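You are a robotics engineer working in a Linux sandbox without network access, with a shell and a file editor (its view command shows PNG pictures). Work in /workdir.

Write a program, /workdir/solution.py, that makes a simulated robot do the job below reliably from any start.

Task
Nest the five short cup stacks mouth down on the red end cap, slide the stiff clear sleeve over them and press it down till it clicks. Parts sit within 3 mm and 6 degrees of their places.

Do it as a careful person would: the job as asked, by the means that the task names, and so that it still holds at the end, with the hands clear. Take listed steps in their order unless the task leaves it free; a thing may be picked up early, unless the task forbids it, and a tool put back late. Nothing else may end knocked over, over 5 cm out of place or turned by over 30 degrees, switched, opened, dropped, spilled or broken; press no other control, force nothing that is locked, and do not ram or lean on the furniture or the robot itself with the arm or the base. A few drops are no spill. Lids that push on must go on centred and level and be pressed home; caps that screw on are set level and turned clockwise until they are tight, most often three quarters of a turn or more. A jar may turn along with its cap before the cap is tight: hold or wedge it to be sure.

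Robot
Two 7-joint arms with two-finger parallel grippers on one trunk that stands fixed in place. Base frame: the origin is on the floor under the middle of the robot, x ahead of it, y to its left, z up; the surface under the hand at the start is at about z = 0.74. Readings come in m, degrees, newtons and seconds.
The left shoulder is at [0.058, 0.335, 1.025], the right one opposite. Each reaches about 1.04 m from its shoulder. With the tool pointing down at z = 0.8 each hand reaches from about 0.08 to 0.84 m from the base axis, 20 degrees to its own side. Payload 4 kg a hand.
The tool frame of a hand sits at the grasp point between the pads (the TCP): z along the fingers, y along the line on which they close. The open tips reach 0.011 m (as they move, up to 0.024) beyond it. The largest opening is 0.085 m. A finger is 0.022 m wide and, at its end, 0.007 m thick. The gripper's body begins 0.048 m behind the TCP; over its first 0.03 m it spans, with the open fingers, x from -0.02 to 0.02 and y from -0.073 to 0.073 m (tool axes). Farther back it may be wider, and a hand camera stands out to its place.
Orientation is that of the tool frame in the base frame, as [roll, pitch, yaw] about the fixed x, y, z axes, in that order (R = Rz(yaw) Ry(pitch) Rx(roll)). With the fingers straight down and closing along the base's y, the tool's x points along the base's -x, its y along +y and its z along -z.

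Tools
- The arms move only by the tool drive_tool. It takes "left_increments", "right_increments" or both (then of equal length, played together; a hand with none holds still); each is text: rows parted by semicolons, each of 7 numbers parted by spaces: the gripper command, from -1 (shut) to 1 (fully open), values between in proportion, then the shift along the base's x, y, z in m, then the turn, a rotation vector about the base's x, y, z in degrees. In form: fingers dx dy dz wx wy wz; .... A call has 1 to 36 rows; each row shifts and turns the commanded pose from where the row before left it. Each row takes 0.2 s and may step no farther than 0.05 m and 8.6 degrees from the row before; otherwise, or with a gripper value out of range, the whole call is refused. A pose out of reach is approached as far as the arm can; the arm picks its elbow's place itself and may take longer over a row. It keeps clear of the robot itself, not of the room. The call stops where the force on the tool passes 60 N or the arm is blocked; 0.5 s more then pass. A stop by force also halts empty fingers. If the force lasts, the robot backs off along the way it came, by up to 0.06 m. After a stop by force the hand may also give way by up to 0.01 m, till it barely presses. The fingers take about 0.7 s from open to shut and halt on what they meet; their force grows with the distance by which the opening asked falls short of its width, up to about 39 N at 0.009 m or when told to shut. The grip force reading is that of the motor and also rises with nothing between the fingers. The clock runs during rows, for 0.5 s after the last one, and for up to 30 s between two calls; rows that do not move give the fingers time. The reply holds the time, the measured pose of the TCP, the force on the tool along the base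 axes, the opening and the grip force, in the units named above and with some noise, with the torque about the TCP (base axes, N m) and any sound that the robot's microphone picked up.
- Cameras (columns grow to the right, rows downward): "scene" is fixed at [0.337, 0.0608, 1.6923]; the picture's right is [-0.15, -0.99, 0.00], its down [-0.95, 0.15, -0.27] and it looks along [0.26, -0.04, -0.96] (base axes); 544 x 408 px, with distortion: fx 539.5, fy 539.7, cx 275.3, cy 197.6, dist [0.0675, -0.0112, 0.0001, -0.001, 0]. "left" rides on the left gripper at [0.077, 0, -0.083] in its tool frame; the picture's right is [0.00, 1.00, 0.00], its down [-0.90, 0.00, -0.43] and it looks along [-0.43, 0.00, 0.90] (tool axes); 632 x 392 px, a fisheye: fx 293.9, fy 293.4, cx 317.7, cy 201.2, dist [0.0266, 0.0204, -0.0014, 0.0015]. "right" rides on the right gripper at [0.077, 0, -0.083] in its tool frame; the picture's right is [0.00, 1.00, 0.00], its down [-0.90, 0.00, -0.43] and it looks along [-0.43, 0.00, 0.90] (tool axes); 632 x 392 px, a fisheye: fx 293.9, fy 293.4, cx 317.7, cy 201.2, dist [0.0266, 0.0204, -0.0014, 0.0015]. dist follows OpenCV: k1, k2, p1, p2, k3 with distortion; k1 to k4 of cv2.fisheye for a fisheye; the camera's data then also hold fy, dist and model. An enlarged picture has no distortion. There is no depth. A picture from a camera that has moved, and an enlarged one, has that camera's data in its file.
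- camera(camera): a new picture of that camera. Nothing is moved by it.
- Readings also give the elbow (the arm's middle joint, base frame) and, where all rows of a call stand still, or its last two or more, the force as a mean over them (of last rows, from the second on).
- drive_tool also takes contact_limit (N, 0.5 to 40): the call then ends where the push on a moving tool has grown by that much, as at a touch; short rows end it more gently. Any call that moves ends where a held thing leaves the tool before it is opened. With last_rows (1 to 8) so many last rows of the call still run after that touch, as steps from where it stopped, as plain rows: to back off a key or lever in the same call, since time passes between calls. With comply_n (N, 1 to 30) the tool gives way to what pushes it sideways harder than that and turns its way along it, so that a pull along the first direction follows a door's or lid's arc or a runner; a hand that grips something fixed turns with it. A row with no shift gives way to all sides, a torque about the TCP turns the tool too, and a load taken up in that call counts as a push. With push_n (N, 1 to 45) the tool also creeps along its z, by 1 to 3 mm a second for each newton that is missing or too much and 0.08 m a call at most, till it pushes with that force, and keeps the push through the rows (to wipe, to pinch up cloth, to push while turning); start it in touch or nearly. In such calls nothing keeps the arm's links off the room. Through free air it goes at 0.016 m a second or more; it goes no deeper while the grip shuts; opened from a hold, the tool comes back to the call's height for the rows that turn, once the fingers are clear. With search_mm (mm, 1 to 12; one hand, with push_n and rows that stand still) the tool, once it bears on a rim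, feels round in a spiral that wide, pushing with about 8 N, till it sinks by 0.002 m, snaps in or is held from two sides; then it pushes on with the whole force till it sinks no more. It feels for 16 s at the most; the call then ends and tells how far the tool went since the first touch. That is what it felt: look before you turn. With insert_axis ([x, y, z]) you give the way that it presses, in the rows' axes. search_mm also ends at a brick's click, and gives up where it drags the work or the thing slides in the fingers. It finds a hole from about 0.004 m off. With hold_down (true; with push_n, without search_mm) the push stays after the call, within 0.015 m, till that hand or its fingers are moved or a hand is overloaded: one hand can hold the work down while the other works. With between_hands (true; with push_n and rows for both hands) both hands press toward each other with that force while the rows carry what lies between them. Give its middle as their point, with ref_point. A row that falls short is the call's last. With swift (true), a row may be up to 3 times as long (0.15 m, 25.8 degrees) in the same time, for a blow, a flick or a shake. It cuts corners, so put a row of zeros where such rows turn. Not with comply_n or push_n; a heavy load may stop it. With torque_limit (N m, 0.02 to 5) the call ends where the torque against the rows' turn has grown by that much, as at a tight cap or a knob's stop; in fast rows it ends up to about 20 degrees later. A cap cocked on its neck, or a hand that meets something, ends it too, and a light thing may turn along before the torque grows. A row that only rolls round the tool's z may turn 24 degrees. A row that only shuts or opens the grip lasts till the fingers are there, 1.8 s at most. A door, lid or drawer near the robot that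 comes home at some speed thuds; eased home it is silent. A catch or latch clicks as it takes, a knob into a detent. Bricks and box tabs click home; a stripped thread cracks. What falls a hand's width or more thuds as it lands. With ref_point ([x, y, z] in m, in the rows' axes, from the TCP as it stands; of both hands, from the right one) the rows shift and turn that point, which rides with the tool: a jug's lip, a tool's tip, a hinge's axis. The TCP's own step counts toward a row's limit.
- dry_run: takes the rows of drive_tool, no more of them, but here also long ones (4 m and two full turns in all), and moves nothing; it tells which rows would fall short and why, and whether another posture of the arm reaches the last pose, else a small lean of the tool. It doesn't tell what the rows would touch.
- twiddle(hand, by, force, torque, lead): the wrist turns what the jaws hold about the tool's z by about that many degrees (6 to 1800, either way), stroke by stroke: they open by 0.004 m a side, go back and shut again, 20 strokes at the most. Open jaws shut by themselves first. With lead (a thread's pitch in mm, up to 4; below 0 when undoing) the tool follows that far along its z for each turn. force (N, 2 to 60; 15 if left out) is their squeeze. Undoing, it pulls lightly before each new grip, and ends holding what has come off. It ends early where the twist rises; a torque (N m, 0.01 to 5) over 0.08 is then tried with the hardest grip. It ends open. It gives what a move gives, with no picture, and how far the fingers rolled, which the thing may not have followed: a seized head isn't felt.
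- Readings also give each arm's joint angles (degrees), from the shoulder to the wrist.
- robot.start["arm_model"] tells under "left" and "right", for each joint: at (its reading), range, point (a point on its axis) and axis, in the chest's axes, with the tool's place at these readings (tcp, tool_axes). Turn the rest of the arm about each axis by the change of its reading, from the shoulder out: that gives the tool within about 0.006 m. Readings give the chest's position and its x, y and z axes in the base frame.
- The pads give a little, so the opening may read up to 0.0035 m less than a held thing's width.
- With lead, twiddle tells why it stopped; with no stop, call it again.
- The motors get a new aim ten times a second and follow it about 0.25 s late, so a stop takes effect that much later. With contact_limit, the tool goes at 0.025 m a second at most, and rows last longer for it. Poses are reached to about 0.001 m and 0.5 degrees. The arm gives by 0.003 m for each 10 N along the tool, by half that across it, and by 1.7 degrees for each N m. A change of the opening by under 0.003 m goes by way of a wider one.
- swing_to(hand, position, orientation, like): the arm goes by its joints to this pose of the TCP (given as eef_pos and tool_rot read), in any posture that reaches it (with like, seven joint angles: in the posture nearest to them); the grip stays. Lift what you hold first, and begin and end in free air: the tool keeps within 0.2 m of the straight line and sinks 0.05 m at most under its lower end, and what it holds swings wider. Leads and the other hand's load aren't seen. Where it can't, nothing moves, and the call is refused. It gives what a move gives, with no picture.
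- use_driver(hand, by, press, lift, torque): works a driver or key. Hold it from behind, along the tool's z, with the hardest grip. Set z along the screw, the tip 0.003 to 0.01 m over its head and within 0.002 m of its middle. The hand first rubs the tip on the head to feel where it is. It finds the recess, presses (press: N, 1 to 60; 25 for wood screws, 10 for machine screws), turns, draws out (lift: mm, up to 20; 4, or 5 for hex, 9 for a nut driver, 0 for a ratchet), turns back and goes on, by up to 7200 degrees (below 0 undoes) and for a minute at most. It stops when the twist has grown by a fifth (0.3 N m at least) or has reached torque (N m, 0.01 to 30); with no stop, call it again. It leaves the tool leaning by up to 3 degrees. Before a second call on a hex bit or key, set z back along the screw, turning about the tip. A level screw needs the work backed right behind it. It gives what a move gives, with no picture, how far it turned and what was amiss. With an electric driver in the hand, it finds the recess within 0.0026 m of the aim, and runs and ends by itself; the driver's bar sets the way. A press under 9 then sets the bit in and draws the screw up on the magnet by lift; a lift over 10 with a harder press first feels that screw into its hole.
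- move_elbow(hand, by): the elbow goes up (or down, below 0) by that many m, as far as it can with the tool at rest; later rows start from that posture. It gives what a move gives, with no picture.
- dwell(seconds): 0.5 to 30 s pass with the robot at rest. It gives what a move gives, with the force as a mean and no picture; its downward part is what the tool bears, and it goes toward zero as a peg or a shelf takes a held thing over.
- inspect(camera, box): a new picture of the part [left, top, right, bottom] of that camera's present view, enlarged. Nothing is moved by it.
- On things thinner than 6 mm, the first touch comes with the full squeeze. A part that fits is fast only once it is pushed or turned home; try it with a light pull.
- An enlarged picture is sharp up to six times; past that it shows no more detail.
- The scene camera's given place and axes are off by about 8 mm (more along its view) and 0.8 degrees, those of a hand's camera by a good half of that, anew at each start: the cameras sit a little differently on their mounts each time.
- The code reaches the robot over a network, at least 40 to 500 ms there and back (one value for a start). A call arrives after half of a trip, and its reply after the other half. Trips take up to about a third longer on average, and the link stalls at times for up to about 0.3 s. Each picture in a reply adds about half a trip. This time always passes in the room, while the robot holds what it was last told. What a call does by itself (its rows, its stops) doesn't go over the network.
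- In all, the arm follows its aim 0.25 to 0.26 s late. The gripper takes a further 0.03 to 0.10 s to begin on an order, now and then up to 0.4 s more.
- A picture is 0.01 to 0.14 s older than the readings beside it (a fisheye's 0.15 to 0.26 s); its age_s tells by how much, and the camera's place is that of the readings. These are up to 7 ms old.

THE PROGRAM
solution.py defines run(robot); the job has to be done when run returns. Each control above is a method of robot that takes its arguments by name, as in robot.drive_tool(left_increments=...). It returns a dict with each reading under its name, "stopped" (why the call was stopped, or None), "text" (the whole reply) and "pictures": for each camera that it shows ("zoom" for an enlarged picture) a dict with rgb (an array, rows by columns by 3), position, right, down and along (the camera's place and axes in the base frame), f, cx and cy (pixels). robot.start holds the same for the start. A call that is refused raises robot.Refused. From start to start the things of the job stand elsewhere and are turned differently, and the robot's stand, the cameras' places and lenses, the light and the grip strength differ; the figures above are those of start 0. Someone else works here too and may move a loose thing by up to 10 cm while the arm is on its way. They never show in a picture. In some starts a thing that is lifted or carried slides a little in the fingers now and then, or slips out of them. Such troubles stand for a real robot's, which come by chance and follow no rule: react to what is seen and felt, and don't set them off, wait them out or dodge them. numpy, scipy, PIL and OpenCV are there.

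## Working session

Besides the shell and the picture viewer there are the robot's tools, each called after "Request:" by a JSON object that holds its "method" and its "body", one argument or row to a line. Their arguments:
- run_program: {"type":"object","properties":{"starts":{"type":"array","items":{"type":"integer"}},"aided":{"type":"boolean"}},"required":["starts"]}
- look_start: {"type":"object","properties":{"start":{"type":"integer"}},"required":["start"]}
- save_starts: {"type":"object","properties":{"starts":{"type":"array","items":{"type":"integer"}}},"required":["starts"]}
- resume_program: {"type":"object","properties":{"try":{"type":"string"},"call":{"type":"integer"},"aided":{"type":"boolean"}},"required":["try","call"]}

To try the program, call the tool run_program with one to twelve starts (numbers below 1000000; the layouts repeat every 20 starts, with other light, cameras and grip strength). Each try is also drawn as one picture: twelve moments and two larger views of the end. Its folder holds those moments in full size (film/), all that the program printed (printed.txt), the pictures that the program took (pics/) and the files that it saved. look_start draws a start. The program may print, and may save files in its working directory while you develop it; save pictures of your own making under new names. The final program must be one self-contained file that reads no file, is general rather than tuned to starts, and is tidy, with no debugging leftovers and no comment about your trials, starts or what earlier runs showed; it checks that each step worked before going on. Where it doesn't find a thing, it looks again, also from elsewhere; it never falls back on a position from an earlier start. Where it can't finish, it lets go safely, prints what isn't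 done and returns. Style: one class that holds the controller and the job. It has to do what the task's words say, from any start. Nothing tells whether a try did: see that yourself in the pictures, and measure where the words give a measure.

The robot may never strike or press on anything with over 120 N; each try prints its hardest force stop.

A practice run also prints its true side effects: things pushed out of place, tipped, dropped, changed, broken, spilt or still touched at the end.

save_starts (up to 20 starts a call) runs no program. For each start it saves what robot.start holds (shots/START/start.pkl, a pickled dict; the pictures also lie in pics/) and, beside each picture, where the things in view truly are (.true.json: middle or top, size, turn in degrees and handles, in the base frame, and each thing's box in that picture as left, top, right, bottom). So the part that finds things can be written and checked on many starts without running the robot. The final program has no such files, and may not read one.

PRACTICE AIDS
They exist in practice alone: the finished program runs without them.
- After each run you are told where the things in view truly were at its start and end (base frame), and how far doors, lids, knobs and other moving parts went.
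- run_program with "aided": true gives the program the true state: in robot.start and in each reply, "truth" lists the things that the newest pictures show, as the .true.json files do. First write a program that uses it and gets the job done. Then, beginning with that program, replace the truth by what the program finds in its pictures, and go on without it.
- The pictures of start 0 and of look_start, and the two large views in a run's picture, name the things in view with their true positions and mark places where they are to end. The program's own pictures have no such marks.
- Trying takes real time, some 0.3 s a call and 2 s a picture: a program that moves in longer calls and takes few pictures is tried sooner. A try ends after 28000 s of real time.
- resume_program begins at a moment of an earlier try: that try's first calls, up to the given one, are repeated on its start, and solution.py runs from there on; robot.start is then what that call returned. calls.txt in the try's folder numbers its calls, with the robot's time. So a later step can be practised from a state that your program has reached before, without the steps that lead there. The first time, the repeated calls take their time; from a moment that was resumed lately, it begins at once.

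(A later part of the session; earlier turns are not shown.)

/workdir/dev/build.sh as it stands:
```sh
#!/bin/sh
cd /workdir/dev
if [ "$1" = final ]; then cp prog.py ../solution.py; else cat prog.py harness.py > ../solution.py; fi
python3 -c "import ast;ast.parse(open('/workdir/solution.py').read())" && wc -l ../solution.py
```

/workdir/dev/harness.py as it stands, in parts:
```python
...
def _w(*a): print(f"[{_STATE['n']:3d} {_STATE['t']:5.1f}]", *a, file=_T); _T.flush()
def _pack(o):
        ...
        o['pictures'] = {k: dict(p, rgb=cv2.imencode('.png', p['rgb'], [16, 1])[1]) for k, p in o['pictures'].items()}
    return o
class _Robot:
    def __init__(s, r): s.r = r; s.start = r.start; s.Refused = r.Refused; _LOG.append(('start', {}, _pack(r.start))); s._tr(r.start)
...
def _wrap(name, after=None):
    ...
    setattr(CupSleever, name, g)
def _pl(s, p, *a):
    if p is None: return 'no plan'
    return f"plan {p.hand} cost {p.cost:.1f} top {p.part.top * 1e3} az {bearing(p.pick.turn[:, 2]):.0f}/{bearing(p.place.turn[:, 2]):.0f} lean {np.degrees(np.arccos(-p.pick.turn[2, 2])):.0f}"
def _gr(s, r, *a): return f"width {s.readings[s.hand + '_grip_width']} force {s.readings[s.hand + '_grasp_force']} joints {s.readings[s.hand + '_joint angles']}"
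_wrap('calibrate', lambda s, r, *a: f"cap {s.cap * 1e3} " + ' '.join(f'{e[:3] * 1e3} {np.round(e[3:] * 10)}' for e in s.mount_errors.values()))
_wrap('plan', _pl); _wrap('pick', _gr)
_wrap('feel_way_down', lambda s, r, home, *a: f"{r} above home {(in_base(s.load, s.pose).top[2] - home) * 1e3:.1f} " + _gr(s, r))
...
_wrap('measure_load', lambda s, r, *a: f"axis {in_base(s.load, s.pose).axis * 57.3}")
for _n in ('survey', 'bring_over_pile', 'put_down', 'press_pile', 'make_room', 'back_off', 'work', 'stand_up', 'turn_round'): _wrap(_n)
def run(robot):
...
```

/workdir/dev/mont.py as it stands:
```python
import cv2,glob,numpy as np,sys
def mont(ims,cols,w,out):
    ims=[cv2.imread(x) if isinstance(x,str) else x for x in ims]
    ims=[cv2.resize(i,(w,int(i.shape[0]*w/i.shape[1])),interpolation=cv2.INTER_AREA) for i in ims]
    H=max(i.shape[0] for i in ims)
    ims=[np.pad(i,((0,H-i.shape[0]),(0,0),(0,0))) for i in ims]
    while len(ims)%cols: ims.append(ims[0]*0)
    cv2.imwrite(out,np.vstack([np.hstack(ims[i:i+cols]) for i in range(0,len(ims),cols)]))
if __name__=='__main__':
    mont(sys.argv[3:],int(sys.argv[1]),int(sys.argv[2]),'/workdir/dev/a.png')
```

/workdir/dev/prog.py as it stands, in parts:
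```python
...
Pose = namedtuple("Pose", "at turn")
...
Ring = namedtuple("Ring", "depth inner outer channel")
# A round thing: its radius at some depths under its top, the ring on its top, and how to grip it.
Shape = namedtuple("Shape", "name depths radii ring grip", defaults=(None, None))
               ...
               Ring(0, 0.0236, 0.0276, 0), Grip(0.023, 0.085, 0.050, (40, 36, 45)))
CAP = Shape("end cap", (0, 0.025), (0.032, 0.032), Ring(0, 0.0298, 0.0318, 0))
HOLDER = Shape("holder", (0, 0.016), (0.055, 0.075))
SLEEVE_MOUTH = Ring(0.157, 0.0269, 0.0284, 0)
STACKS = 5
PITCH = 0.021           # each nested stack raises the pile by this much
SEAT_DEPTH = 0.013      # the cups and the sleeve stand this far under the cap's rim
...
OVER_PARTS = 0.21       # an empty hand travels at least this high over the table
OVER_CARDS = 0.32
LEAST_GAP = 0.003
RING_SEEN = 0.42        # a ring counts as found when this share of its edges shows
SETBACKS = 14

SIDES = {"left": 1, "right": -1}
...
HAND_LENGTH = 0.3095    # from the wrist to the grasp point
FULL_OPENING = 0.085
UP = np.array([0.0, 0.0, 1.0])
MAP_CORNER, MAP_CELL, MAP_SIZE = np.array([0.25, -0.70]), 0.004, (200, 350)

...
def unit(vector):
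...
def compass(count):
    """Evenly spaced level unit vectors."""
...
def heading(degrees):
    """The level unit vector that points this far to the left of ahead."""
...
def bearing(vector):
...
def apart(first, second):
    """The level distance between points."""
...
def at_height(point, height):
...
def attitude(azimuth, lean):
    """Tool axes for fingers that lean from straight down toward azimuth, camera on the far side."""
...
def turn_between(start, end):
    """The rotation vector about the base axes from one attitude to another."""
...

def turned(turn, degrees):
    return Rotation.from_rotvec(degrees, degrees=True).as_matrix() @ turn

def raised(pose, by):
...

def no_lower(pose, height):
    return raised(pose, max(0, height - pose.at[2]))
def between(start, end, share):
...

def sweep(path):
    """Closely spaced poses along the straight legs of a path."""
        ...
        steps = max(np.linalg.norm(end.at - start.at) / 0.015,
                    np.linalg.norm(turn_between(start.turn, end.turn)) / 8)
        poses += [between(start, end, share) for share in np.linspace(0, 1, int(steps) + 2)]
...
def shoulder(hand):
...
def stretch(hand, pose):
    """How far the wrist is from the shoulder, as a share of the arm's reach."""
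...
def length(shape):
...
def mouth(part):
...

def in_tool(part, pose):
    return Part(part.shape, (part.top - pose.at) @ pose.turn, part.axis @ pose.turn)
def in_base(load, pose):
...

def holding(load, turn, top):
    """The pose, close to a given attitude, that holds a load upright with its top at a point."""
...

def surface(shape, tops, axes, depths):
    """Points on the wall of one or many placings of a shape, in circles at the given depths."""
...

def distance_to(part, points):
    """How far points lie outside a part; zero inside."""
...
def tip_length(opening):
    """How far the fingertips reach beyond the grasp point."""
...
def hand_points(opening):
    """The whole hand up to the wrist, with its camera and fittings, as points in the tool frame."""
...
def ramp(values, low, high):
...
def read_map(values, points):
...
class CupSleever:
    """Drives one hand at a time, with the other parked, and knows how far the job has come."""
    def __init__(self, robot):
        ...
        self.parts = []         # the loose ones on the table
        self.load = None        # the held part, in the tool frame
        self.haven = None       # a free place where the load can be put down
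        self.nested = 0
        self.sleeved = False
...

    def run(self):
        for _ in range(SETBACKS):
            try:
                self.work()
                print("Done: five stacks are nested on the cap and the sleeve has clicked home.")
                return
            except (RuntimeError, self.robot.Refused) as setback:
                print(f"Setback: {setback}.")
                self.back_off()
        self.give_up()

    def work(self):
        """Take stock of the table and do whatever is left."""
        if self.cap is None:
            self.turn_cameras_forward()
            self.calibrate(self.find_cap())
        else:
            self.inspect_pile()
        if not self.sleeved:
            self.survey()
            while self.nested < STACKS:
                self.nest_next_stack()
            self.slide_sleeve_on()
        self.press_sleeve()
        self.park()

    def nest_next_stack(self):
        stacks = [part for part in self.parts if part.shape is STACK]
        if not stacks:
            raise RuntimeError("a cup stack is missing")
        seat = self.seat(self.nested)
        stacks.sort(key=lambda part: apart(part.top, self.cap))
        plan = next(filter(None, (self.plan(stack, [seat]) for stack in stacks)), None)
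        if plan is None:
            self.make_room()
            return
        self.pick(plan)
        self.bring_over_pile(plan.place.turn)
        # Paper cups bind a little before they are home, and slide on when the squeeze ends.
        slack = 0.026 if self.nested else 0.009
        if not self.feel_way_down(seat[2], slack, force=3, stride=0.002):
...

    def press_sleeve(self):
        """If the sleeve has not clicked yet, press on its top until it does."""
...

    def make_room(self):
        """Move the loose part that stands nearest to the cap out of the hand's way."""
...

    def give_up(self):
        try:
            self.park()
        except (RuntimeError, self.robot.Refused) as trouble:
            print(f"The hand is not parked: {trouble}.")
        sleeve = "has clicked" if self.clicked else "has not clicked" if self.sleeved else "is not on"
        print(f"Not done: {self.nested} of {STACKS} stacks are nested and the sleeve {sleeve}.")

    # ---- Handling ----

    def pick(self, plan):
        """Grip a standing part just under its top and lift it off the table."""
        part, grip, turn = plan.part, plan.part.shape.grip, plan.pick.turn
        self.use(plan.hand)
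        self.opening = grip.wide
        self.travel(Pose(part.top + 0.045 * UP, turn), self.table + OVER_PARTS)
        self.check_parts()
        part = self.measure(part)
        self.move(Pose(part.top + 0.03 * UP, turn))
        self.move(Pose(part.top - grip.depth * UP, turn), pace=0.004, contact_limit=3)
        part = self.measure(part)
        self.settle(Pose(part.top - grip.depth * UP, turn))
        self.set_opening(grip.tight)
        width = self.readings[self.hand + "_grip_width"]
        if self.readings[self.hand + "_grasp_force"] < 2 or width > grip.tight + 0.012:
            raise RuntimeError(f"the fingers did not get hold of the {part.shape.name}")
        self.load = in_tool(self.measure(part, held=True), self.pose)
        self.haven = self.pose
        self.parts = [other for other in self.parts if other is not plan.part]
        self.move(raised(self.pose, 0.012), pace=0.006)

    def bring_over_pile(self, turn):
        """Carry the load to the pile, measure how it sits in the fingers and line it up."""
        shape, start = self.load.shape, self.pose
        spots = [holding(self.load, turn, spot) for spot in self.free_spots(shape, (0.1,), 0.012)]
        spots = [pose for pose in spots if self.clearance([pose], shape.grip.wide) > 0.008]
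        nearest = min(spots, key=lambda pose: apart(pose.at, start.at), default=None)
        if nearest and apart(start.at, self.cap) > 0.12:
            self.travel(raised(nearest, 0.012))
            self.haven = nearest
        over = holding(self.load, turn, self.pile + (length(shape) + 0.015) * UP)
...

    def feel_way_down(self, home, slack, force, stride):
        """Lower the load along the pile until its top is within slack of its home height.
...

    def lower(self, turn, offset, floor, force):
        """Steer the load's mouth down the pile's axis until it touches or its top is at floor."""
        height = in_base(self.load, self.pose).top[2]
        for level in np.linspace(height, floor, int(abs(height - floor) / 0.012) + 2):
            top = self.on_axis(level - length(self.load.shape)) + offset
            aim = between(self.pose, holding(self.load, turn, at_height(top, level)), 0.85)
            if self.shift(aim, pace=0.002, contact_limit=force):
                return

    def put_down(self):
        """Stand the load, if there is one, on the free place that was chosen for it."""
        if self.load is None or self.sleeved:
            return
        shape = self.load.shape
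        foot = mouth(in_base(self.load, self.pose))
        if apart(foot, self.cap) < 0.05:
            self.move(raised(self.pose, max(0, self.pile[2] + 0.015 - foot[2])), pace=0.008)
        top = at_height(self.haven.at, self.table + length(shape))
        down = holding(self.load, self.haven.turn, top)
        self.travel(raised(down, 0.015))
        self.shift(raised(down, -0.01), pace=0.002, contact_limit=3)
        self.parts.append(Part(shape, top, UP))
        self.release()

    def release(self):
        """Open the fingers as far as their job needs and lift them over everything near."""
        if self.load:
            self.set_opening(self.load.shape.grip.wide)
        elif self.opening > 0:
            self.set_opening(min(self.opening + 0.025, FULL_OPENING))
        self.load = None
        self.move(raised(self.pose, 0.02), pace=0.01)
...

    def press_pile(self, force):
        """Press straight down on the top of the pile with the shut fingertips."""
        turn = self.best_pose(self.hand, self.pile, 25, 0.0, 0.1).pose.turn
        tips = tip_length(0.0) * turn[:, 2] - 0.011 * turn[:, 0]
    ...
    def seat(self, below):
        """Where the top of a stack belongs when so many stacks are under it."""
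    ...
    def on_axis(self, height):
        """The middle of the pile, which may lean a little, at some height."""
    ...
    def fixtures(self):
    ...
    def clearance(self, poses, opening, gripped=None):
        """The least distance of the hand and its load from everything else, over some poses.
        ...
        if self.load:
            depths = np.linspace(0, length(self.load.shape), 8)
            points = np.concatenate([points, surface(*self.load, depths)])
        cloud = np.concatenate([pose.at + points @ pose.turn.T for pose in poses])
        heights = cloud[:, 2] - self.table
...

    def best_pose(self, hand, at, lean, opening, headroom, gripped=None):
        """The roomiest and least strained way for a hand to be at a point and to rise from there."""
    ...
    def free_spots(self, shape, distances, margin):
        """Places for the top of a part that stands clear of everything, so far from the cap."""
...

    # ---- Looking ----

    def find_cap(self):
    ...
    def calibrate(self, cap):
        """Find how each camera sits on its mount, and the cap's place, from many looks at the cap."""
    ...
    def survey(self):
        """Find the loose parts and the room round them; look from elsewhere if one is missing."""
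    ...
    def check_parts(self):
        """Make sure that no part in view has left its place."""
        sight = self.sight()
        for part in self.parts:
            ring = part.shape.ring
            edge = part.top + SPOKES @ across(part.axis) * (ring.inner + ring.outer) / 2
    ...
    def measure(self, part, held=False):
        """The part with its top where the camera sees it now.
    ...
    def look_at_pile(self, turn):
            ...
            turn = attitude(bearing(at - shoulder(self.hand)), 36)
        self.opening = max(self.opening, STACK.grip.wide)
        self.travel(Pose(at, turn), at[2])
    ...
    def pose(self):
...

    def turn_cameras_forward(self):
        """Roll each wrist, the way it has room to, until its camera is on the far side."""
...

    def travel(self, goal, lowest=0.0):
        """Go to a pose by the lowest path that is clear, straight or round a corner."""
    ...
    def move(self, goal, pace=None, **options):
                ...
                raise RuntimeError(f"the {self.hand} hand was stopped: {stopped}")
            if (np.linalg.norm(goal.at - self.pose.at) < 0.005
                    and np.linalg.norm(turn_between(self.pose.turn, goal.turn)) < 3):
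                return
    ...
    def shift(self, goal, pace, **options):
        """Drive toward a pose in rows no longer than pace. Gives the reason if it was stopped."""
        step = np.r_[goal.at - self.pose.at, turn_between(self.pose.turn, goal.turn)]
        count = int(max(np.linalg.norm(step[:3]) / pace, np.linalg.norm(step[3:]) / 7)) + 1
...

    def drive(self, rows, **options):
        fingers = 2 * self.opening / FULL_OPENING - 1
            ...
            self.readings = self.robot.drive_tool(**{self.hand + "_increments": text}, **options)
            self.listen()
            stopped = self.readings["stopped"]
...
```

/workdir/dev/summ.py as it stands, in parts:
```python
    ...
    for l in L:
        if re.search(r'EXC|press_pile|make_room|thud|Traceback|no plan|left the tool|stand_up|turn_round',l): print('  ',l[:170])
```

```bash
cd /workdir; python3 dev/calls.py '009_start107' 110 135 | cut -c1-200; cat dev/t4.py; python3 - <<'E'
import pickle,sys,cv2,numpy as np
sys.path.insert(0,'dev')
from replay import unpack
log=pickle.load(open('runs/009_start107/log.pkl','rb'))
ims=[unpack(o)['pictures'] for n,k,o in log[117:140] if n=='camera']
ims=[list(p.values())[0]['rgb'] for p in ims][:6]
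m=np.vstack([np.hstack(ims[:3]),np.hstack(ims[3:6])]); cv2.imwrite('dev/a.png',m[...,::-1])
print([t for t in log[125][2].get('truth',[])][:2])
E
```

```text
110 l 4 [0 0 0] [0 0 0] -> [0.7155, 0.2474, 0.7897] [-180  -30  -37] [ 24  58  46  89  94 -52 -83] w 0.0413 6.0   
111 inspect []
112 l 4 [ 0  0 12] [0 0 0] -> [0.7154, 0.2477, 0.8025] [-180  -30  -37] [ 25  56  46  89  96 -52 -84] w 0.0413 6.4   
113 l 6 [  0   0 101] [0 0 0] -> [0.7153, 0.2471, 0.9032] [-180  -30  -37] [ 28  48  53  85 107 -59 -96] w 0.0413 6.4   
114 l 10 [ -46 -210    0] [ 0  0 11] -> [0.6701, 0.0363, 0.9034] [-179  -30  -27] [  58   50   60   87  111  -47 -131] w 0.0386 0.0 thud e commanded pose is now the measured one 
115 l 4 [0 0 0] [0 0 0] -> [0.6701, 0.0365, 0.9033] [-179  -30  -27] [  58   50   60   87  111  -47 -131] w 0.0634 0.1   
116 l 4 [ 0  0 20] [0 0 0] -> [0.6696, 0.0364, 0.9235] [-179  -30  -27] [  58   49   61   86  114  -49 -133] w 0.0634 0.1   
117 l 2 [ 0  0 30] [0 0 0] -> [0.67, 0.0366, 0.9542] [-179  -30  -27] [  59   48   64   83  117  -52 -136] w 0.0634 0.0   
118 l 2 [-1 -1 -5] [-3 -5  0] -> [0.6686, 0.0354, 0.9483] [180 -36 -26] [  60   45   60   91  109  -42 -127] w 0.0634 0.1   
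119 inspect [('five', [0.731, 0.16, 0.763], 98)]
120 l 10 [-160  270  111] [ 3 11 26] -> [0.5085, 0.3057, 1.0591] [-180  -25    0] [  79   24  102  108  141  -57 -145] w 0.0634 0.1   
121 camera [('five', [0.731, 0.16, 0.763], 98)]
122 l 5 [121 -50   0] [  0 -10   0] -> [0.6307, 0.2553, 1.0608] [-180  -35    0] [  64   33   84   98  128  -49 -146] w 0.0634 0.1   
123 camera [('five', [0.731, 0.16, 0.763], 98)]
124 l 6 [ -92 -170   -1] [0 5 0] -> [0.5374, 0.0847, 1.0594] [180 -30   0] [  90   43   98   96  132  -62 -169] w 0.0634 0.1   
125 camera [('five', [0.731, 0.16, 0.763], 98)]
126 l 10 [-167  295   20] [ 0 15  0] -> [0.3703, 0.3807, 1.0783] [180 -15   0] [  97   21  136  112  154  -73 -134] w 0.0851 0.1   
127 r 7 [140 143 -22] [  0 -10   0] -> [0.5091, -0.2348, 1.0599] [180 -25   0] [ -7   6 -26 104  14  48 -26] w 0.0852 0.1   
128 camera [('five', [0.731, 0.16, 0.763], 98)]
129 r 5 [120  50   0] [  0 -10   0] -> [0.629, -0.1842, 1.059] [180 -35   0] [  5  19 -21  93  31  40 -42] w 0.0852 0.1   
130 camera [('five', [0.731, 0.16, 0.763], 98)]
131 r 6 [-90 170   0] [0 5 0] -> [0.5392, -0.0135, 1.0603] [180 -30   0] [ 29  23 -23  85  37  58 -64] w 0.0852 0.1   
132 camera [('five', [0.731, 0.16, 0.763], 98)]
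133 r 12 [-169 -367   19] [ 0 15  0] -> [0.3687, -0.3808, 1.0796] [-180  -15    0] [ -9 -10   4 111  -3  64  14] w 0.0852 0.1   
134 l 12 [ 351 -229 -129] [ -2 -15 -15] -> [0.7207, 0.1507, 0.9488] [-180  -30  -16] [  48   49   63   82  116  -52 -137] w 0.064 0.1   
135 l 4 [  1   1 -97] [0 0 0] -> [0.7224, 0.1522, 0.8533] [-180  -30  -16] [  45   55   55   88  105  -42 -126] w 0.064 0.1   
import pickle,time
from prog import *
import prog
from mont import mont
np.set_printoptions(precision=1,suppress=True,linewidth=200)
po=prog.polish
def pp(s,p):
    r=po(s,p); print(f'{r[0]:.2f}',end=' '); return r
prog.polish=pp
ims=[]
for s in (24,31,43,59,66,77):
    l=pickle.load(open(f'/workdir/runs/007_start{s}/log.pkl','rb')); sights=[]; tc={}
    T=l[0]['truth']; cap=np.array([t['centre'] for t in T if 'end cap' in t['name']][0]); cap[2]=0.765
    for o in l:
        if 'left_eef_pos' in o: last=o
        if o.get('tag') in('first','survey'):
            h=o['hand']; P=Pose(np.array(last[h+'_eef_pos']),Rotation.from_euler('xyz',last[h+'_tool_rot'],degrees=True).as_matrix())
            v=view_of(o['pictures'][h]); seen=unhidden(v,P,0.085); tc.setdefault(h,table_colour(v,seen)); sights.append(sight_of(v,seen,tc[h]))
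    print(s,'cap',[apart(spot_cap(x),cap).round(3) for x in sights])
    cells=map_points(0.74); t=time.time()
    bare=bare_table(sights,cells); near=(distance_transform_edt(~bare)*MAP_CELL<0.045)&(apart(cells,cap)>0.05)
    parts=find_standing(sights,STACK,cells[near&~bare],5); print('|',end=' '); parts+=find_standing(sights,SLEEVE,cells[near],1); print(time.time()-t)
    tt=np.array([t['centre'] for t in T]); print('  ',[round(apart(tt,p.top).min()*1e3) for p in parts])
    room,front=free_room(bare,cells,parts+[Part(HOLDER,at_height(cap,0.756),UP)])
    im=np.dstack([bare*200,np.minimum(room*2000,120),(room==0)*200]).astype(np.uint8)[::-1,::-1]
    x=sights[3]
    ims+=[cv2.resize(im,(632,392),interpolation=0),(np.dstack([x.blue,x.pale,np.maximum(x.red,0.4*(1-x.seen))])*255).astype(np.uint8)]
mont(ims,4,470,'a.png')
[{'name': 'five-cup stack', 'centre': [0.67, 0.036, 0.806], 'size': [0.05, 0.05, 0.067], 'yaw': 65.0, 'tilt': 0, 'foot_top_z': [0.773, 0.84]}, {'name': 'five-cup stack', 'centre': [0.696, 0.346, 0.773], 'size': [0.05, 0.05, 0.067], 'yaw': 75.0, 'tilt': 0, 'foot_top_z': [0.74, 0.807]}]
```

View /workdir/dev/a.png

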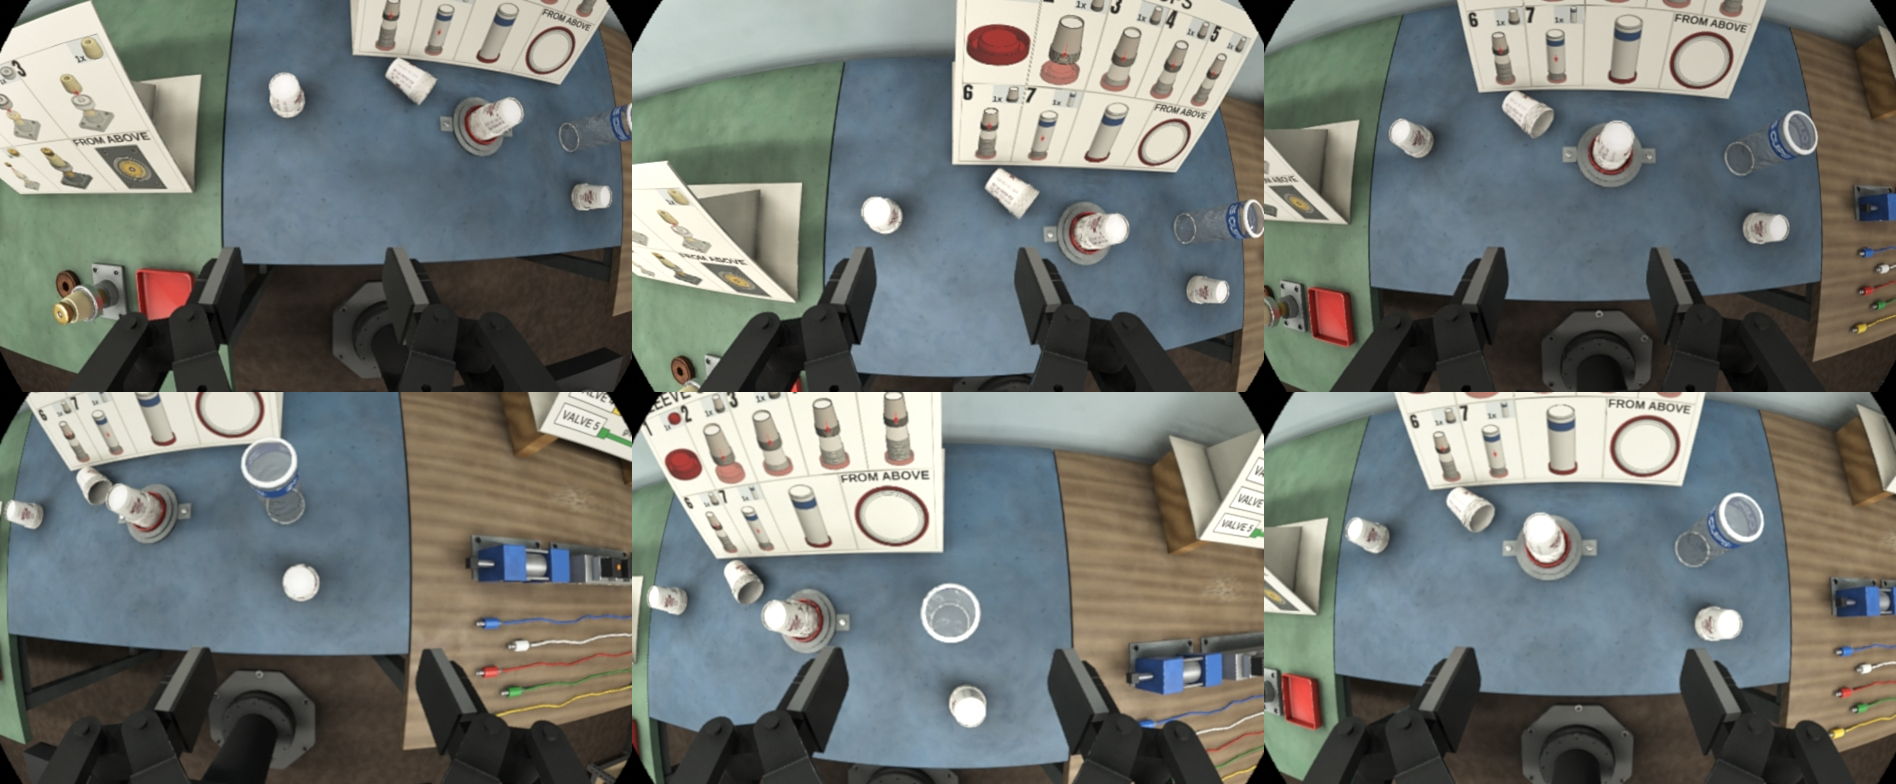

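```bash
cd /workdir/dev; ./build.sh; cat > /tmp/dbg.py <<'E'
_bo=CupSleever.bring_over_pile
import builtins
def bo(self,turn):
    shape=self.load.shape
    fs=self.free_spots(shape,(0.1,),0.012)
    sp=[holding(self.load,turn,s) for s in fs]
    print(_STATE['n'],shape.name,'dist',round(apart(self.pose.at,self.cap),3),'free',len(fs),'clear',[round(self.clearance([p],shape.grip.wide),3) for p in sp])
    if _STATE['n']>100 and _STATE['n']<114:
        cv2.imwrite('/workdir/dev/a.png',cv2.resize((np.minimum(self.room*2000,255)).astype(np.uint8)[::-1,::-1],None,fx=2,fy=2))
    return _bo(self,turn)
CupSleever.bring_over_pile=bo
E
cat ../solution.py /tmp/dbg.py > /tmp/s.py; timeout 200 python3 replay.py ../runs/009_start107 /tmp/s.py 2>&1 | head -8 | cut -c1-200; sed -n '/\[ 9[0-9]/,/\[115/p' ../runs/009_start107/trace.txt | cut -c1-170 | head -30
```

```text
1127 ../solution.py
63 cup stack dist 0.111 free 15 clear [np.float64(0.0), np.float64(0.0), np.float64(0.0), np.float64(0.0), np.float64(0.001), np.float64(0.0), np.float64(0.0), np.float64(0.0), np.float64(0.0), np.flo
85 cup stack dist 0.215 free 15 clear [np.float64(0.0), np.float64(0.0), np.float64(0.0), np.float64(0.0), np.float64(0.001), np.float64(0.0), np.float64(0.0), np.float64(0.0), np.float64(0.0), np.flo
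112 cup stack dist 0.217 free 15 clear [np.float64(0.0), np.float64(0.0), np.float64(0.0), np.float64(0.0), np.float64(0.001), np.float64(0.0), np.float64(0.0), np.float64(0.0), np.float64(0.0), np.fl
Setback: the cup stack slipped out of the fingers.
Setback: the cup stack is not where it should be.
Setback: the cup stack is not where it should be.
Setback: the cup stack is not where it should be.
Setback: the cup stack is not where it should be.
[ 95 139.2]    ! None stopped in row 4 (left hand): the force on the tool changed by as much [0.6691, 0.0367, 0.8289] [0.2, 0.5, 0.0]
[ 95 139.2]    True above home 6.4 width 0.0414 force 10.6 joints [55.6, 56.1, 54.6, 90.9, 100.0, -40.6, -121.5]
[ 98 143.8] inspect_pile left nested 2
[100 144.9]    ring five     q=0.94 d=[-0.2 -0.  -9. ] err [-1.2 -0.6 -1.5] tilt 0 <- inspect_pile g
[100 144.9]    nested 2 sleeved False pile-cap [-0.2 -0.  74. ]
[100 144.9] plan left nested 2
[100 144.9]    plan left cost 0.7 top [718.  251.3 806.5] az -37/-26 lean 30
[100 144.9] pick left nested 2
[104 150.2]    ring five     q=0.98 d=[-2.4 -3.1  0.1] err [-1.4 -0.8 -0.4] tilt 0 <- measure pick
[107 154.9]    ring five     q=0.85 d=[ 0.1 -0.3  0.2] err [-1.3 -1.2 -0.2] tilt 0 <- measure pick
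[111 159.6]    ring five   S q=0.72 d=[-1.1 -2.   0. ] err [-1.5 -1.2 -0.2] tilt 0 <- measure pick
[112 161.3]    width 0.0413 force 6.4 joints [24.7, 56.5, 46.4, 89.1, 96.0, -52.5, -84.2]
[112 161.3] bring_over_pile left nested 2
[114 166.0]    ! thud stopped in row 10 (left hand): the held thing left the tool; the comma [0.6701, 0.0363, 0.9034] [-0.7, 0.8, 0.6]
[114 166.0]    EXC RuntimeError('the cup stack slipped out of the fingers')
[114 166.0] back_off left nested 2
[114 166.0] put_down left nested 2
[117 170.2] work left nested 2
[117 170.2] inspect_pile left nested 2
[119 171.2]    ring five     q=0.89 d=[-0.1  0.2 -8.4] err [-1.  -0.4 -0.9] tilt 0 <- inspect_pile g
[119 171.2]    nested 2 sleeved False pile-cap [-0.1  0.2 74.6]
[119 171.2] survey left nested 2
[132 187.3]    cand cup stack 0.85 [696. 347. 806.] [0. 0. 1.]
[132 187.3]    cand cup stack 0.87 [ 557. -210.  806.] [0. 0. 1.]
[132 187.3]    cand cup stack 0.53 [722. 151. 806.] [0. 0. 1.]
[132 187.3]    cand cup stack 0.36 [799. 229. 806.] [0. 0. 1.]
[132 187.3]    cand cup stack 0.36 [ 800. -152.  806.] [0. 0. 1.]
[132 187.3]    cand cup stack 0.30 [801. 119. 806.] [0. 0. 1.]
[132 187.3]    cand sleeve 0.97 [ 672. -185.  897.] [0. 0. 1.]
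[132 187.3]    cand sleeve 0.15 [ 661. -137.  897.] [0. 0. 1.]
```

```bash
cd /workdir/dev; cp prog.py prog_v1.py; python3 - <<'E'
s=open('prog.py').read()
def rep(a,b,n=1):
    global s
    assert s.count(a)==n,(s.count(a),a)
    s=s.replace(a,b)
def block(start,end,new):
    global s
    i=s.index(start); j=s.index(end,i)
    s=s[:i]+new+s[j:]

block('# A round thing:','CAP = Shape(','''# A round thing: its radius at some depths under its top, and the ring on its top.
Shape = namedtuple("Shape", "name depths radii ring", defaults=(None,))
# The axis of a part points from its mouth to its closed top.
Part = namedtuple("Part", "shape top axis")
# How far under a part's top it is held, the fingers' openings, and their angles to its axis.
Grip = namedtuple("Grip", "depth wide tight leans")
Choice = namedtuple("Choice", "cost pose")
Plan = namedtuple("Plan", "cost hand grip part pick goal place")

STACK = Shape("cup stack", (0, 0.050, 0.067), (0.0187, 0.025, 0.025), Ring(0, 0.0177, 0.0188, 1))
SLEEVE = Shape("sleeve", (0, 0.158), (0.0285, 0.0285), Ring(0, 0.0236, 0.0276, 0))
''')
rep('''STACKS = 5
''','''TOP_GRIPS = {STACK: Grip(0.017, 0.064, 0.0385, (30, 22, 38, 46)),
             SLEEVE: Grip(0.023, 0.085, 0.050, (40, 36, 45))}
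MOUTH_GRIPS = {STACK: Grip(0.035, 0.070, 0.042, (135, -135, 120, -120)),
               SLEEVE: Grip(0.130, 0.085, 0.050, (135, -135, 120, -120))}
RIGHTING_LEANS = (50, -50, 42, -42, 58, -58)
TURNING_LEANS = (90, -90, 70, -70)
STACKS = 5
''')
rep('SETBACKS = 14','ROUNDS = 20             # how often the table is surveyed before the job is given up')
rep('''FULL_OPENING = 0.085
''','''FULL_OPENING = 0.085
REST_POSTURE = [-14, -10, -1, 111, -4, 64, 14]
''')
rep('''def turned(turn''','''def angle_between(start, end):
    return np.linalg.norm(turn_between(start, end))


def turned(turn''')
rep('np.linalg.norm(turn_between(start.turn, end.turn)) / 8','angle_between(start.turn, end.turn) / 8')
rep('''            if (np.linalg.norm(goal.at - self.pose.at) < 0.005
                    and np.linalg.norm(turn_between(self.pose.turn, goal.turn)) < 3):''','''            miss = np.linalg.norm(goal.at - self.pose.at)
            if miss < 0.005 and angle_between(self.pose.turn, goal.turn) < 3:''')
rep('''def no_lower(''','''def drawn_back(pose, by):
    return Pose(pose.at - by * pose.turn[:, 2], pose.turn)


def no_lower(''')
rep('''def sweep(path):''','''def step_between(start, end):
    """The shift and the turn from one pose to another."""
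    return np.r_[end.at - start.at, turn_between(start.turn, end.turn)]


def sweep(path):''')
rep('''def in_tool(''','''def stands(part):
    return part.axis[2] > 0.9


def resting(shape, feet, axis):
    """A part, or many, with a given axis and resting on the table with its middle over feet."""
    height = max(np.array(shape.depths) * axis[2] + np.array(shape.radii) * np.hypot(*axis[:2]))
    return Part(shape, feet + length(shape) / 2 * at_height(axis, 0) + height * UP, axis)


def lying_axes(shape, count):
    """The axes of a part that lies on its side, in so many directions."""
    return unit(compass(count) - (shape.radii[1] - shape.radii[0]) / shape.depths[1] * UP)


def in_tool(''')
block('def holding(','def surface(','''def holding(load, turn, goal):
    """The pose, close to a given attitude, that holds a load just like the goal."""
    turn = turned(turn, np.degrees(np.cross(turn @ load.axis, goal.axis)))
    return Pose(goal.top - turn @ load.top, turn)


''')
rep('''def distance_to(''','''def hull(part):
    return surface(*part, np.linspace(0, length(part.shape), 8))


def distance_to(''')

block('    def run(self):','    def press_sleeve(','''    def run(self):
        for _ in range(ROUNDS):
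            try:
                if self.work():
                    print("Done: five stacks are nested on the cap and the sleeve has clicked home.")
                    return
            except (RuntimeError, self.robot.Refused) as setback:
                print(f"Setback: {setback}.")
                self.back_off()
        self.give_up()

    def work(self):
        """Take stock of the table and do what can be done. Tells whether the job is finished."""
        if self.cap is None:
            for self.hand in SIDES:
                self.park()
            self.calibrate(self.find_cap())
        else:
            self.inspect_pile()
        if not self.sleeved:
            self.survey()
        while not self.sleeved:
            plan = self.plan_next_part()
            if plan is None:
                self.rearrange()
                return False
            if plan.part.shape is STACK:
                self.nest(plan)
            else:
                self.slide_sleeve_on(plan)
        self.press_sleeve()
        self.park()
        return True

    def nest(self, plan):
        self.pick(plan)
        self.bring_over_pile(plan)
        # Paper cups bind a little before they are home, and slide on when the squeeze ends.
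        slack = 0.026 if self.nested else 0.009
        if not self.feel_way_down(plan.goal.top[2], slack, force=3, stride=0.002):
            raise RuntimeError("the stack would not go onto the pile")
        self.release()
        self.nested += 1
        self.inspect_pile(plan.place.turn)

    def slide_sleeve_on(self, plan):
        self.use(plan.hand)
        self.inspect_pile(plan.place.turn)
        if self.nested < STACKS:
            raise RuntimeError("the pile is not complete")
        self.pick(plan)
        self.bring_over_pile(plan)
        if not self.feel_way_down(plan.goal.top[2], 0.007, force=5, stride=0.0013):
            raise RuntimeError("the sleeve would not go over the cups")
        self.sleeved = True
        for force in (12, 25):
            if not self.clicked:
                self.shift(raised(self.pose, -0.005), pace=0.001, contact_limit=force)
        self.release()
        self.inspect_pile(plan.place.turn)

''')
block('    def make_room(','    def give_up(','''    def rearrange(self):
        """Set a fallen part right, or else move a part near the cap out of the hand's way."""
        self.park()
        for part in sorted(self.parts, key=lambda part: (stands(part), apart(part.top, self.cap))):
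            plan = self.plan_rearranging(part)
            if plan:
                self.pick(plan)
                self.put_down(holding(self.load, plan.place.turn, plan.goal))
                return
        raise RuntimeError("no part is within reach")

    def back_off(self):
        """Put down what the hand holds, and take the hand clear."""
        for step in (self.put_down, self.release, self.park):
            try:
                step()
            except (RuntimeError, self.robot.Refused) as trouble:
                print(f"While backing off: {trouble}.")

''')
block('    def give_up(','    def feel_way_down(','''    def give_up(self):
        self.back_off()
        sleeve = "has clicked" if self.clicked else "has not clicked" if self.sleeved else "is not on"
        print(f"Not done: {self.nested} of {STACKS} stacks are nested and the sleeve {sleeve}.")

    # ---- Handling ----

    def pick(self, plan):
        """Grip a part and lift it off the table."""
        part, self.grip = plan.part, plan.grip
        self.use(plan.hand)
        self.opening = plan.grip.wide
        if stands(part):
            part = self.straddle(part, plan.pick.turn)
        else:
            self.travel(drawn_back(plan.pick, 0.06), self.table + OVER_PARTS)
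            self.settle(drawn_back(plan.pick, 0.04))
            self.move(plan.pick, pace=0.003, contact_limit=3)
        self.set_opening(plan.grip.tight)
        width = self.readings[self.hand + "_grip_width"]
        if self.readings[self.hand + "_grasp_force"] < 2 or width > plan.grip.tight + 0.012:
            raise RuntimeError(f"the fingers did not get hold of the {part.shape.name}")
        self.load = in_tool(self.measure(part, held=True) if stands(part) else part, self.pose)
        self.haven = self.pose
        self.parts = [other for other in self.parts if other is not plan.part]
        self.move(raised(self.pose, 0.012), pace=0.006)

    def straddle(self, part, turn):
        """Bring the open fingers down round a standing part. Gives the part as last measured."""
        self.travel(Pose(part.top + 0.045 * UP, turn), self.table + OVER_PARTS)
        self.check_parts()
        part = self.measure(part)
        self.move(Pose(part.top + 0.03 * UP, turn))
        self.move(Pose(part.top - self.grip.depth * UP, turn), pace=0.004, contact_limit=3)
        part = self.measure(part)
        self.settle(Pose(part.top - self.grip.depth * UP, turn))
        return part

    def bring_over_pile(self, plan):
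        """Carry the load low to the cap and over the pile, and see how it sits in the fingers."""
        shape, start, turn = self.load.shape, self.pose, plan.place.turn
        stops = [holding(self.load, turn, place)
                 for place in self.free_places(shape, [UP], [0.117], 0.01)]
        stops = [pose for pose in stops if self.clearance([pose], plan.grip.wide) > 0.008]
        nearest = min(stops, key=lambda pose: apart(pose.at, start.at), default=None)
        if nearest and apart(start.at, self.cap) > 0.14:
            self.travel(raised(nearest, 0.012))
            self.haven = nearest
        over = holding(self.load, turn, Part(shape, self.pile + (length(shape) + 0.015) * UP, UP))
        self.travel(over, over.at[2])
        self.measure_load()

''')
block('    def lower(','    def press_pile(','''    def lower(self, turn, offset, floor, force):
        """Steer the load's mouth down the pile's axis until it touches or its top is at floor."""
        shape, top, _ = in_base(self.load, self.pose)
        for level in np.linspace(top[2], floor, int(abs(top[2] - floor) / 0.012) + 2):
            goal = Part(shape, at_height(self.on_axis(level - length(shape)) + offset, level), UP)
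            aim = between(self.pose, holding(self.load, turn, goal), 0.85)
            if self.shift(aim, pace=0.002, contact_limit=force):
                return

    def put_down(self, pose=None):
        """Set the load, if there is one, on the table with the hand at a pose or at its haven."""
        if self.load is None or self.sleeved:
            return
        pose, held = pose or self.haven, in_base(self.load, self.pose)
        if stands(held) and apart(held.top, self.cap) < 0.05:
            self.move(raised(self.pose, max(0, self.pile[2] + 0.015 - mouth(held)[2])), pace=0.008)
        swinging_room = 0 if stands(held) else self.table + length(held.shape) + 0.02
        self.travel(raised(pose, 0.015), swinging_room)
        self.shift(raised(pose, -0.01), pace=0.002, contact_limit=3)
        self.parts.append(in_base(self.load, self.pose))
        self.release()

    def release(self):
        """Open the fingers as far as their job needs and lift them over everything near."""
        if self.grip:
            self.set_opening(self.grip.wide)
        self.load = self.grip = None
        self.move(raised(self.pose, 0.02), pace=0.01)
        self.move(no_lower(raised(self.pose, 0.03), self.table + OVER_PARTS))

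''')
rep('self.best_pose(self.hand, self.pile, 25, 0.0, 0.1).pose.turn','self.best_pose(self.hand, Part(STACK, self.pile, UP), PRESS, 25, 0.1).pose.turn')
rep('RIGHTING_LEANS =','PRESS = Grip(0.0, 0.0, 0.0, ())\nRIGHTING_LEANS =')
rep('''            depths = np.linspace(0, length(self.load.shape), 8)
            points = np.concatenate([points, surface(*self.load, depths)])
''','''            points = np.concatenate([points, hull(self.load)])
''')
rep('''        self.load = None        # the held part, in the tool frame
        self.haven = None       # a free place where the load can be put down
''','''        self.grip = None
        self.load = None        # the held part, in the tool frame
        self.haven = None       # a pose at which the load can be put down
''')
block('    def best_pose(','    # ---- Looking ----','''    def best_pose(self, hand, part, grip, lean, headroom, freedom=76):
        """The roomiest and least strained way for a hand to hold a part and to rise from there.

        The hand turns no further than freedom from the attitude that suits its arm best.
        """
        at = part.top - grip.depth * part.axis
        azimuth = bearing(at - shoulder(hand))
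        side = unit(np.cross(UP, part.axis) + 1e-6 * heading(azimuth + 90))
        frame = np.stack([np.cross(side, part.axis), side, part.axis], axis=1)
        best = Choice(np.inf, Pose(at, attitude(azimuth, 35)))
        easiest, points = best.pose.turn, np.vstack([hand_points(grip.wide), hand_points(grip.tight)])
        for spin in range(-180, 180, 15):
            turn = frame @ attitude(spin, lean)
            swing = angle_between(easiest, turn)
            if swing > freedom or turn[2, 2] > -0.5:
                continue
            back = max(0, self.table + LEAST_GAP - at[2] - (points @ turn[2]).min()) / -turn[2, 2]
            pose = drawn_back(Pose(at, turn), back)
            strain = stretch(hand, no_lower(raised(pose, headroom), self.table + OVER_PARTS))
            if strain < 1 and back < tip_length(grip.tight) - 0.007:
                gap = self.clearance([pose], grip.wide, at)
                cost = ((swing / 45) ** 2 + 2 * ramp(strain, 0.88, 1) + 6 * ramp(gap, 0.025, 0) ** 2
                        + 300 * back)
                if gap > LEAST_GAP and cost < best.cost:
                    best = Choice(cost, pose)
        return best

    def plans(self, part, goals, grips, freedom=76):
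        """The ways to take a part to any of the goals, best first."""
        plans = []
        others, self.parts = self.parts, [other for other in self.parts if other is not part]
        for hand, grip in product(SIDES, grips):
            for lean in grip.leans:
                pick = self.best_pose(hand, part, grip, lean, 0.07, freedom)
                cost = (pick.cost + abs(abs(lean) - grip.leans[0]) / 10 + 0.2 * (hand != self.hand)
                        + 8 * max(0, -SIDES[hand] * part.top[1]))
                for goal in goals if cost < np.inf else ():
                    headroom = length(part.shape) + 0.01 if apart(goal.top, self.cap) < 0.01 else 0.07
                    place = self.best_pose(hand, goal, grip, lean, headroom, freedom)
                    plans.append(Plan(cost + place.cost, hand, grip, part, pick.pose, goal, place.pose))
        self.parts = others
        return sorted((plan for plan in plans if plan.cost < np.inf), key=lambda plan: plan.cost)

    def plan_next_part(self):
        """How to fit a stack that stands near the cap, or at last the sleeve; None if none can be."""
        if self.nested < STACKS:
            goal = Part(STACK, self.seat(self.nested), UP)
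        else:
            goal = Part(SLEEVE, self.cap + (length(SLEEVE) - SEAT_DEPTH) * UP, UP)
        parts = [part for part in self.parts if part.shape is goal.shape]
        if not parts:
            raise RuntimeError(f"a {goal.shape.name} is missing")
        for part in sorted(filter(stands, parts), key=lambda part: apart(part.top, self.cap)):
            for plan in self.plans(part, [goal], [TOP_GRIPS[part.shape]]):
                return plan
        return None

    def plan_rearranging(self, part):
        """How to stand a part on a free place, or else to lay it with its mouth away from the robot."""
        shape, grip = part.shape, TOP_GRIPS[part.shape]
        if stands(part):
            options = [([UP], [grip])]
        else:
            options = [([UP], [grip._replace(leans=RIGHTING_LEANS)]),
                       ([axis for axis in lying_axes(shape, 10) if axis[0] < 0],
                        [grip._replace(leans=TURNING_LEANS), MOUTH_GRIPS[shape]])]
        for axes, grips in options:
            goals = self.free_places(shape, axes, [0.15, 0.2, 0.25], 0.035)
            goals.sort(key=lambda goal: apart(goal.top, part.top) + goal.top[0])
            plans = self.plans(part, goals[:6 * len(axes)], grips, 76 if stands(part) else 140)
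            for plan in filter(self.can_follow, plans[:15]):
                return plan
        return None

    def can_follow(self, plan):
        """Ask the robot whether the joints of an arm allow all the turns of a plan."""
        height = self.table + OVER_PARTS
        path = [self.pose_of(plan.hand), no_lower(plan.pick, height), plan.pick,
                raised(plan.pick, 0.07), raised(plan.place, 0.05), plan.place,
                no_lower(plan.place, height)]
        rows = self.rows_for(plan.hand, [step_between(*leg) for leg in zip(path, path[1:])])
        return not self.robot.dry_run(**rows).get(f"{plan.hand} hand would fall short")

    def free_places(self, shape, axes, distances, margin):
        """The ways for a part to rest clear of everything, at some distances from the cap."""
        places = []
        for axis, distance, direction in product(axes, distances, compass(20)):
            place = resting(shape, at_height(self.cap, self.table) + distance * direction, axis)
            points = hull(place)
            gaps = [distance_to(other, points) for other in self.parts + self.fixtures()]
            if np.min([*gaps, read_map(self.room, points), points[:, 0] - self.front - 0.01]) > margin:
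                places.append(place)
        return places

''')
rep('''        for part in self.parts:
            ring = part.shape.ring''','''        for part in filter(stands, self.parts):
            ring = part.shape.ring''')
rep('max(self.opening, STACK.grip.wide)','max(self.opening, TOP_GRIPS[STACK].wide)')
block('    def turn_cameras_forward(','    def travel(','''    def wound_up(self, degrees):
        """Whether a rolling joint of the arm is further than this from the middle of its range."""
        return np.abs(self.readings[self.hand + "_joint angles"][::2]).max() > degrees

    def use(self, hand):
        if hand != self.hand or self.wound_up(130):
            self.park()
        self.hand = hand

    def park(self):
        """Take the hand aside, and there swing the arm to a posture with room at every joint."""
        self.opening = FULL_OPENING
        at = np.array([0.37, 0.38 * SIDES[self.hand], self.table + OVER_CARDS + 0.02])
        rest = attitude(0, 15)
        try:
            turn = rest if angle_between(rest, self.pose.turn) < 160 else self.pose.turn
            self.travel(Pose(at, turn), self.table + OVER_PARTS)
        except RuntimeError:
            if self.readings["stopped"] or self.pose.at[2] < self.table + OVER_PARTS - 0.01:
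                raise
        if self.wound_up(45):
            angles = Rotation.from_matrix(rest).as_euler("xyz", degrees=True)
            self.readings = self.robot.swing_to(hand=self.hand, position=at.tolist(),
                                                orientation=angles.tolist(), like=REST_POSTURE)

''')
rep('step = np.r_[goal.at - self.pose.at, turn_between(self.pose.turn, goal.turn)]','step = step_between(self.pose, goal)')
block('    def drive(','            self.listen()','''    def rows_for(self, hand, steps):
        """The argument of a call that takes a hand through some steps."""
        fingers = 2 * self.opening / FULL_OPENING - 1
        rows = (" ".join(f"{value:.5f}" for value in (fingers, *step)) for step in steps)
        return {hand + "_increments": "; ".join(rows)}

    def drive(self, steps, **options):
        for first in range(0, len(steps), 36):
            rows = self.rows_for(self.hand, steps[first:first + 36])
            self.readings = self.robot.drive_tool(**rows, **options)
''')
open('prog.py','w').write(s)

h=open('harness.py').read()
h=h.replace('''def _pl(s, p, *a):
''','''def _pl(s, p, *a):
    if p is not None and not (stands(p.part) and stands(p.goal)): _w('   tipped', p.part.axis * 10, '->', p.goal.top * 1e3, p.goal.axis * 10, 'grip', p.grip.depth, 'z', p.pick.turn[:, 2] * 10, p.place.turn[:, 2] * 10, 'x', p.pick.turn[:, 0] * 10, p.place.turn[:, 0] * 10)
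''').replace("_wrap('plan', _pl);","_wrap('plan_next_part', _pl); _wrap('plan_rearranging', _pl);").replace("'make_room', 'back_off', 'work', 'stand_up', 'turn_round'","'rearrange', 'back_off', 'work'")
h=h.replace('''            return o
        return call''','''            if name == 'dry_run': _w('   dry', {k: v for k, v in o.items() if k != 'text' and v}, o['text'][:60])
            if name == 'swing_to': _w('   swing', kw['hand'], o[kw['hand'] + '_joint angles'], o['stopped'])
            return o
        return call''')
open('harness.py','w').write(h)
E
sed -i 's/stand_up|turn_round/rearrange|tipped/' summ.py
cat > exp_lay.py <<'E'

def _lay(c):
    import random
    for c.hand in SIDES: c.park()
    c.calibrate(c.find_cap()); c.survey()
    rnd = random.Random(int(c.robot.start['left_eef_pos'][0] * 1e4))
    stacks = [p for p in c.parts if p.shape is STACK]; rnd.shuffle(stacks)
    todo = [p for p in c.parts if p.shape is SLEEVE] + stacks[:2]
    for part in todo:
        c.park()
        g = TOP_GRIPS[part.shape]._replace(leans=(46, 40, 52))
        axes = list(lying_axes(part.shape, 16)); rnd.shuffle(axes)
        for axis in axes:
            goals = c.free_places(part.shape, [axis], [0.12, 0.15, 0.2, 0.25], 0.008); rnd.shuffle(goals)
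            plan = next(filter(c.can_follow, c.plans(part, goals[:4], [g], 150)[:4]), None)
            if plan: break
        else: _w('cannot lay'); continue
        _pl(c, plan)
        c.pick(plan); c.move(no_lower(c.pose, c.table + length(part.shape) + 0.03))
        pose = holding(c.load, plan.place.turn, plan.goal)
        c.travel(raised(pose, 0.015), c.table + length(part.shape) + 0.03)
        c.put_down(pose)
    c.park(); _w('LAID'); c.survey(); c.park()
CupSleever.run = _lay
E
./build.sh; cat exp_lay.py >> ../solution.py
```

```text
1228 ../solution.py
```

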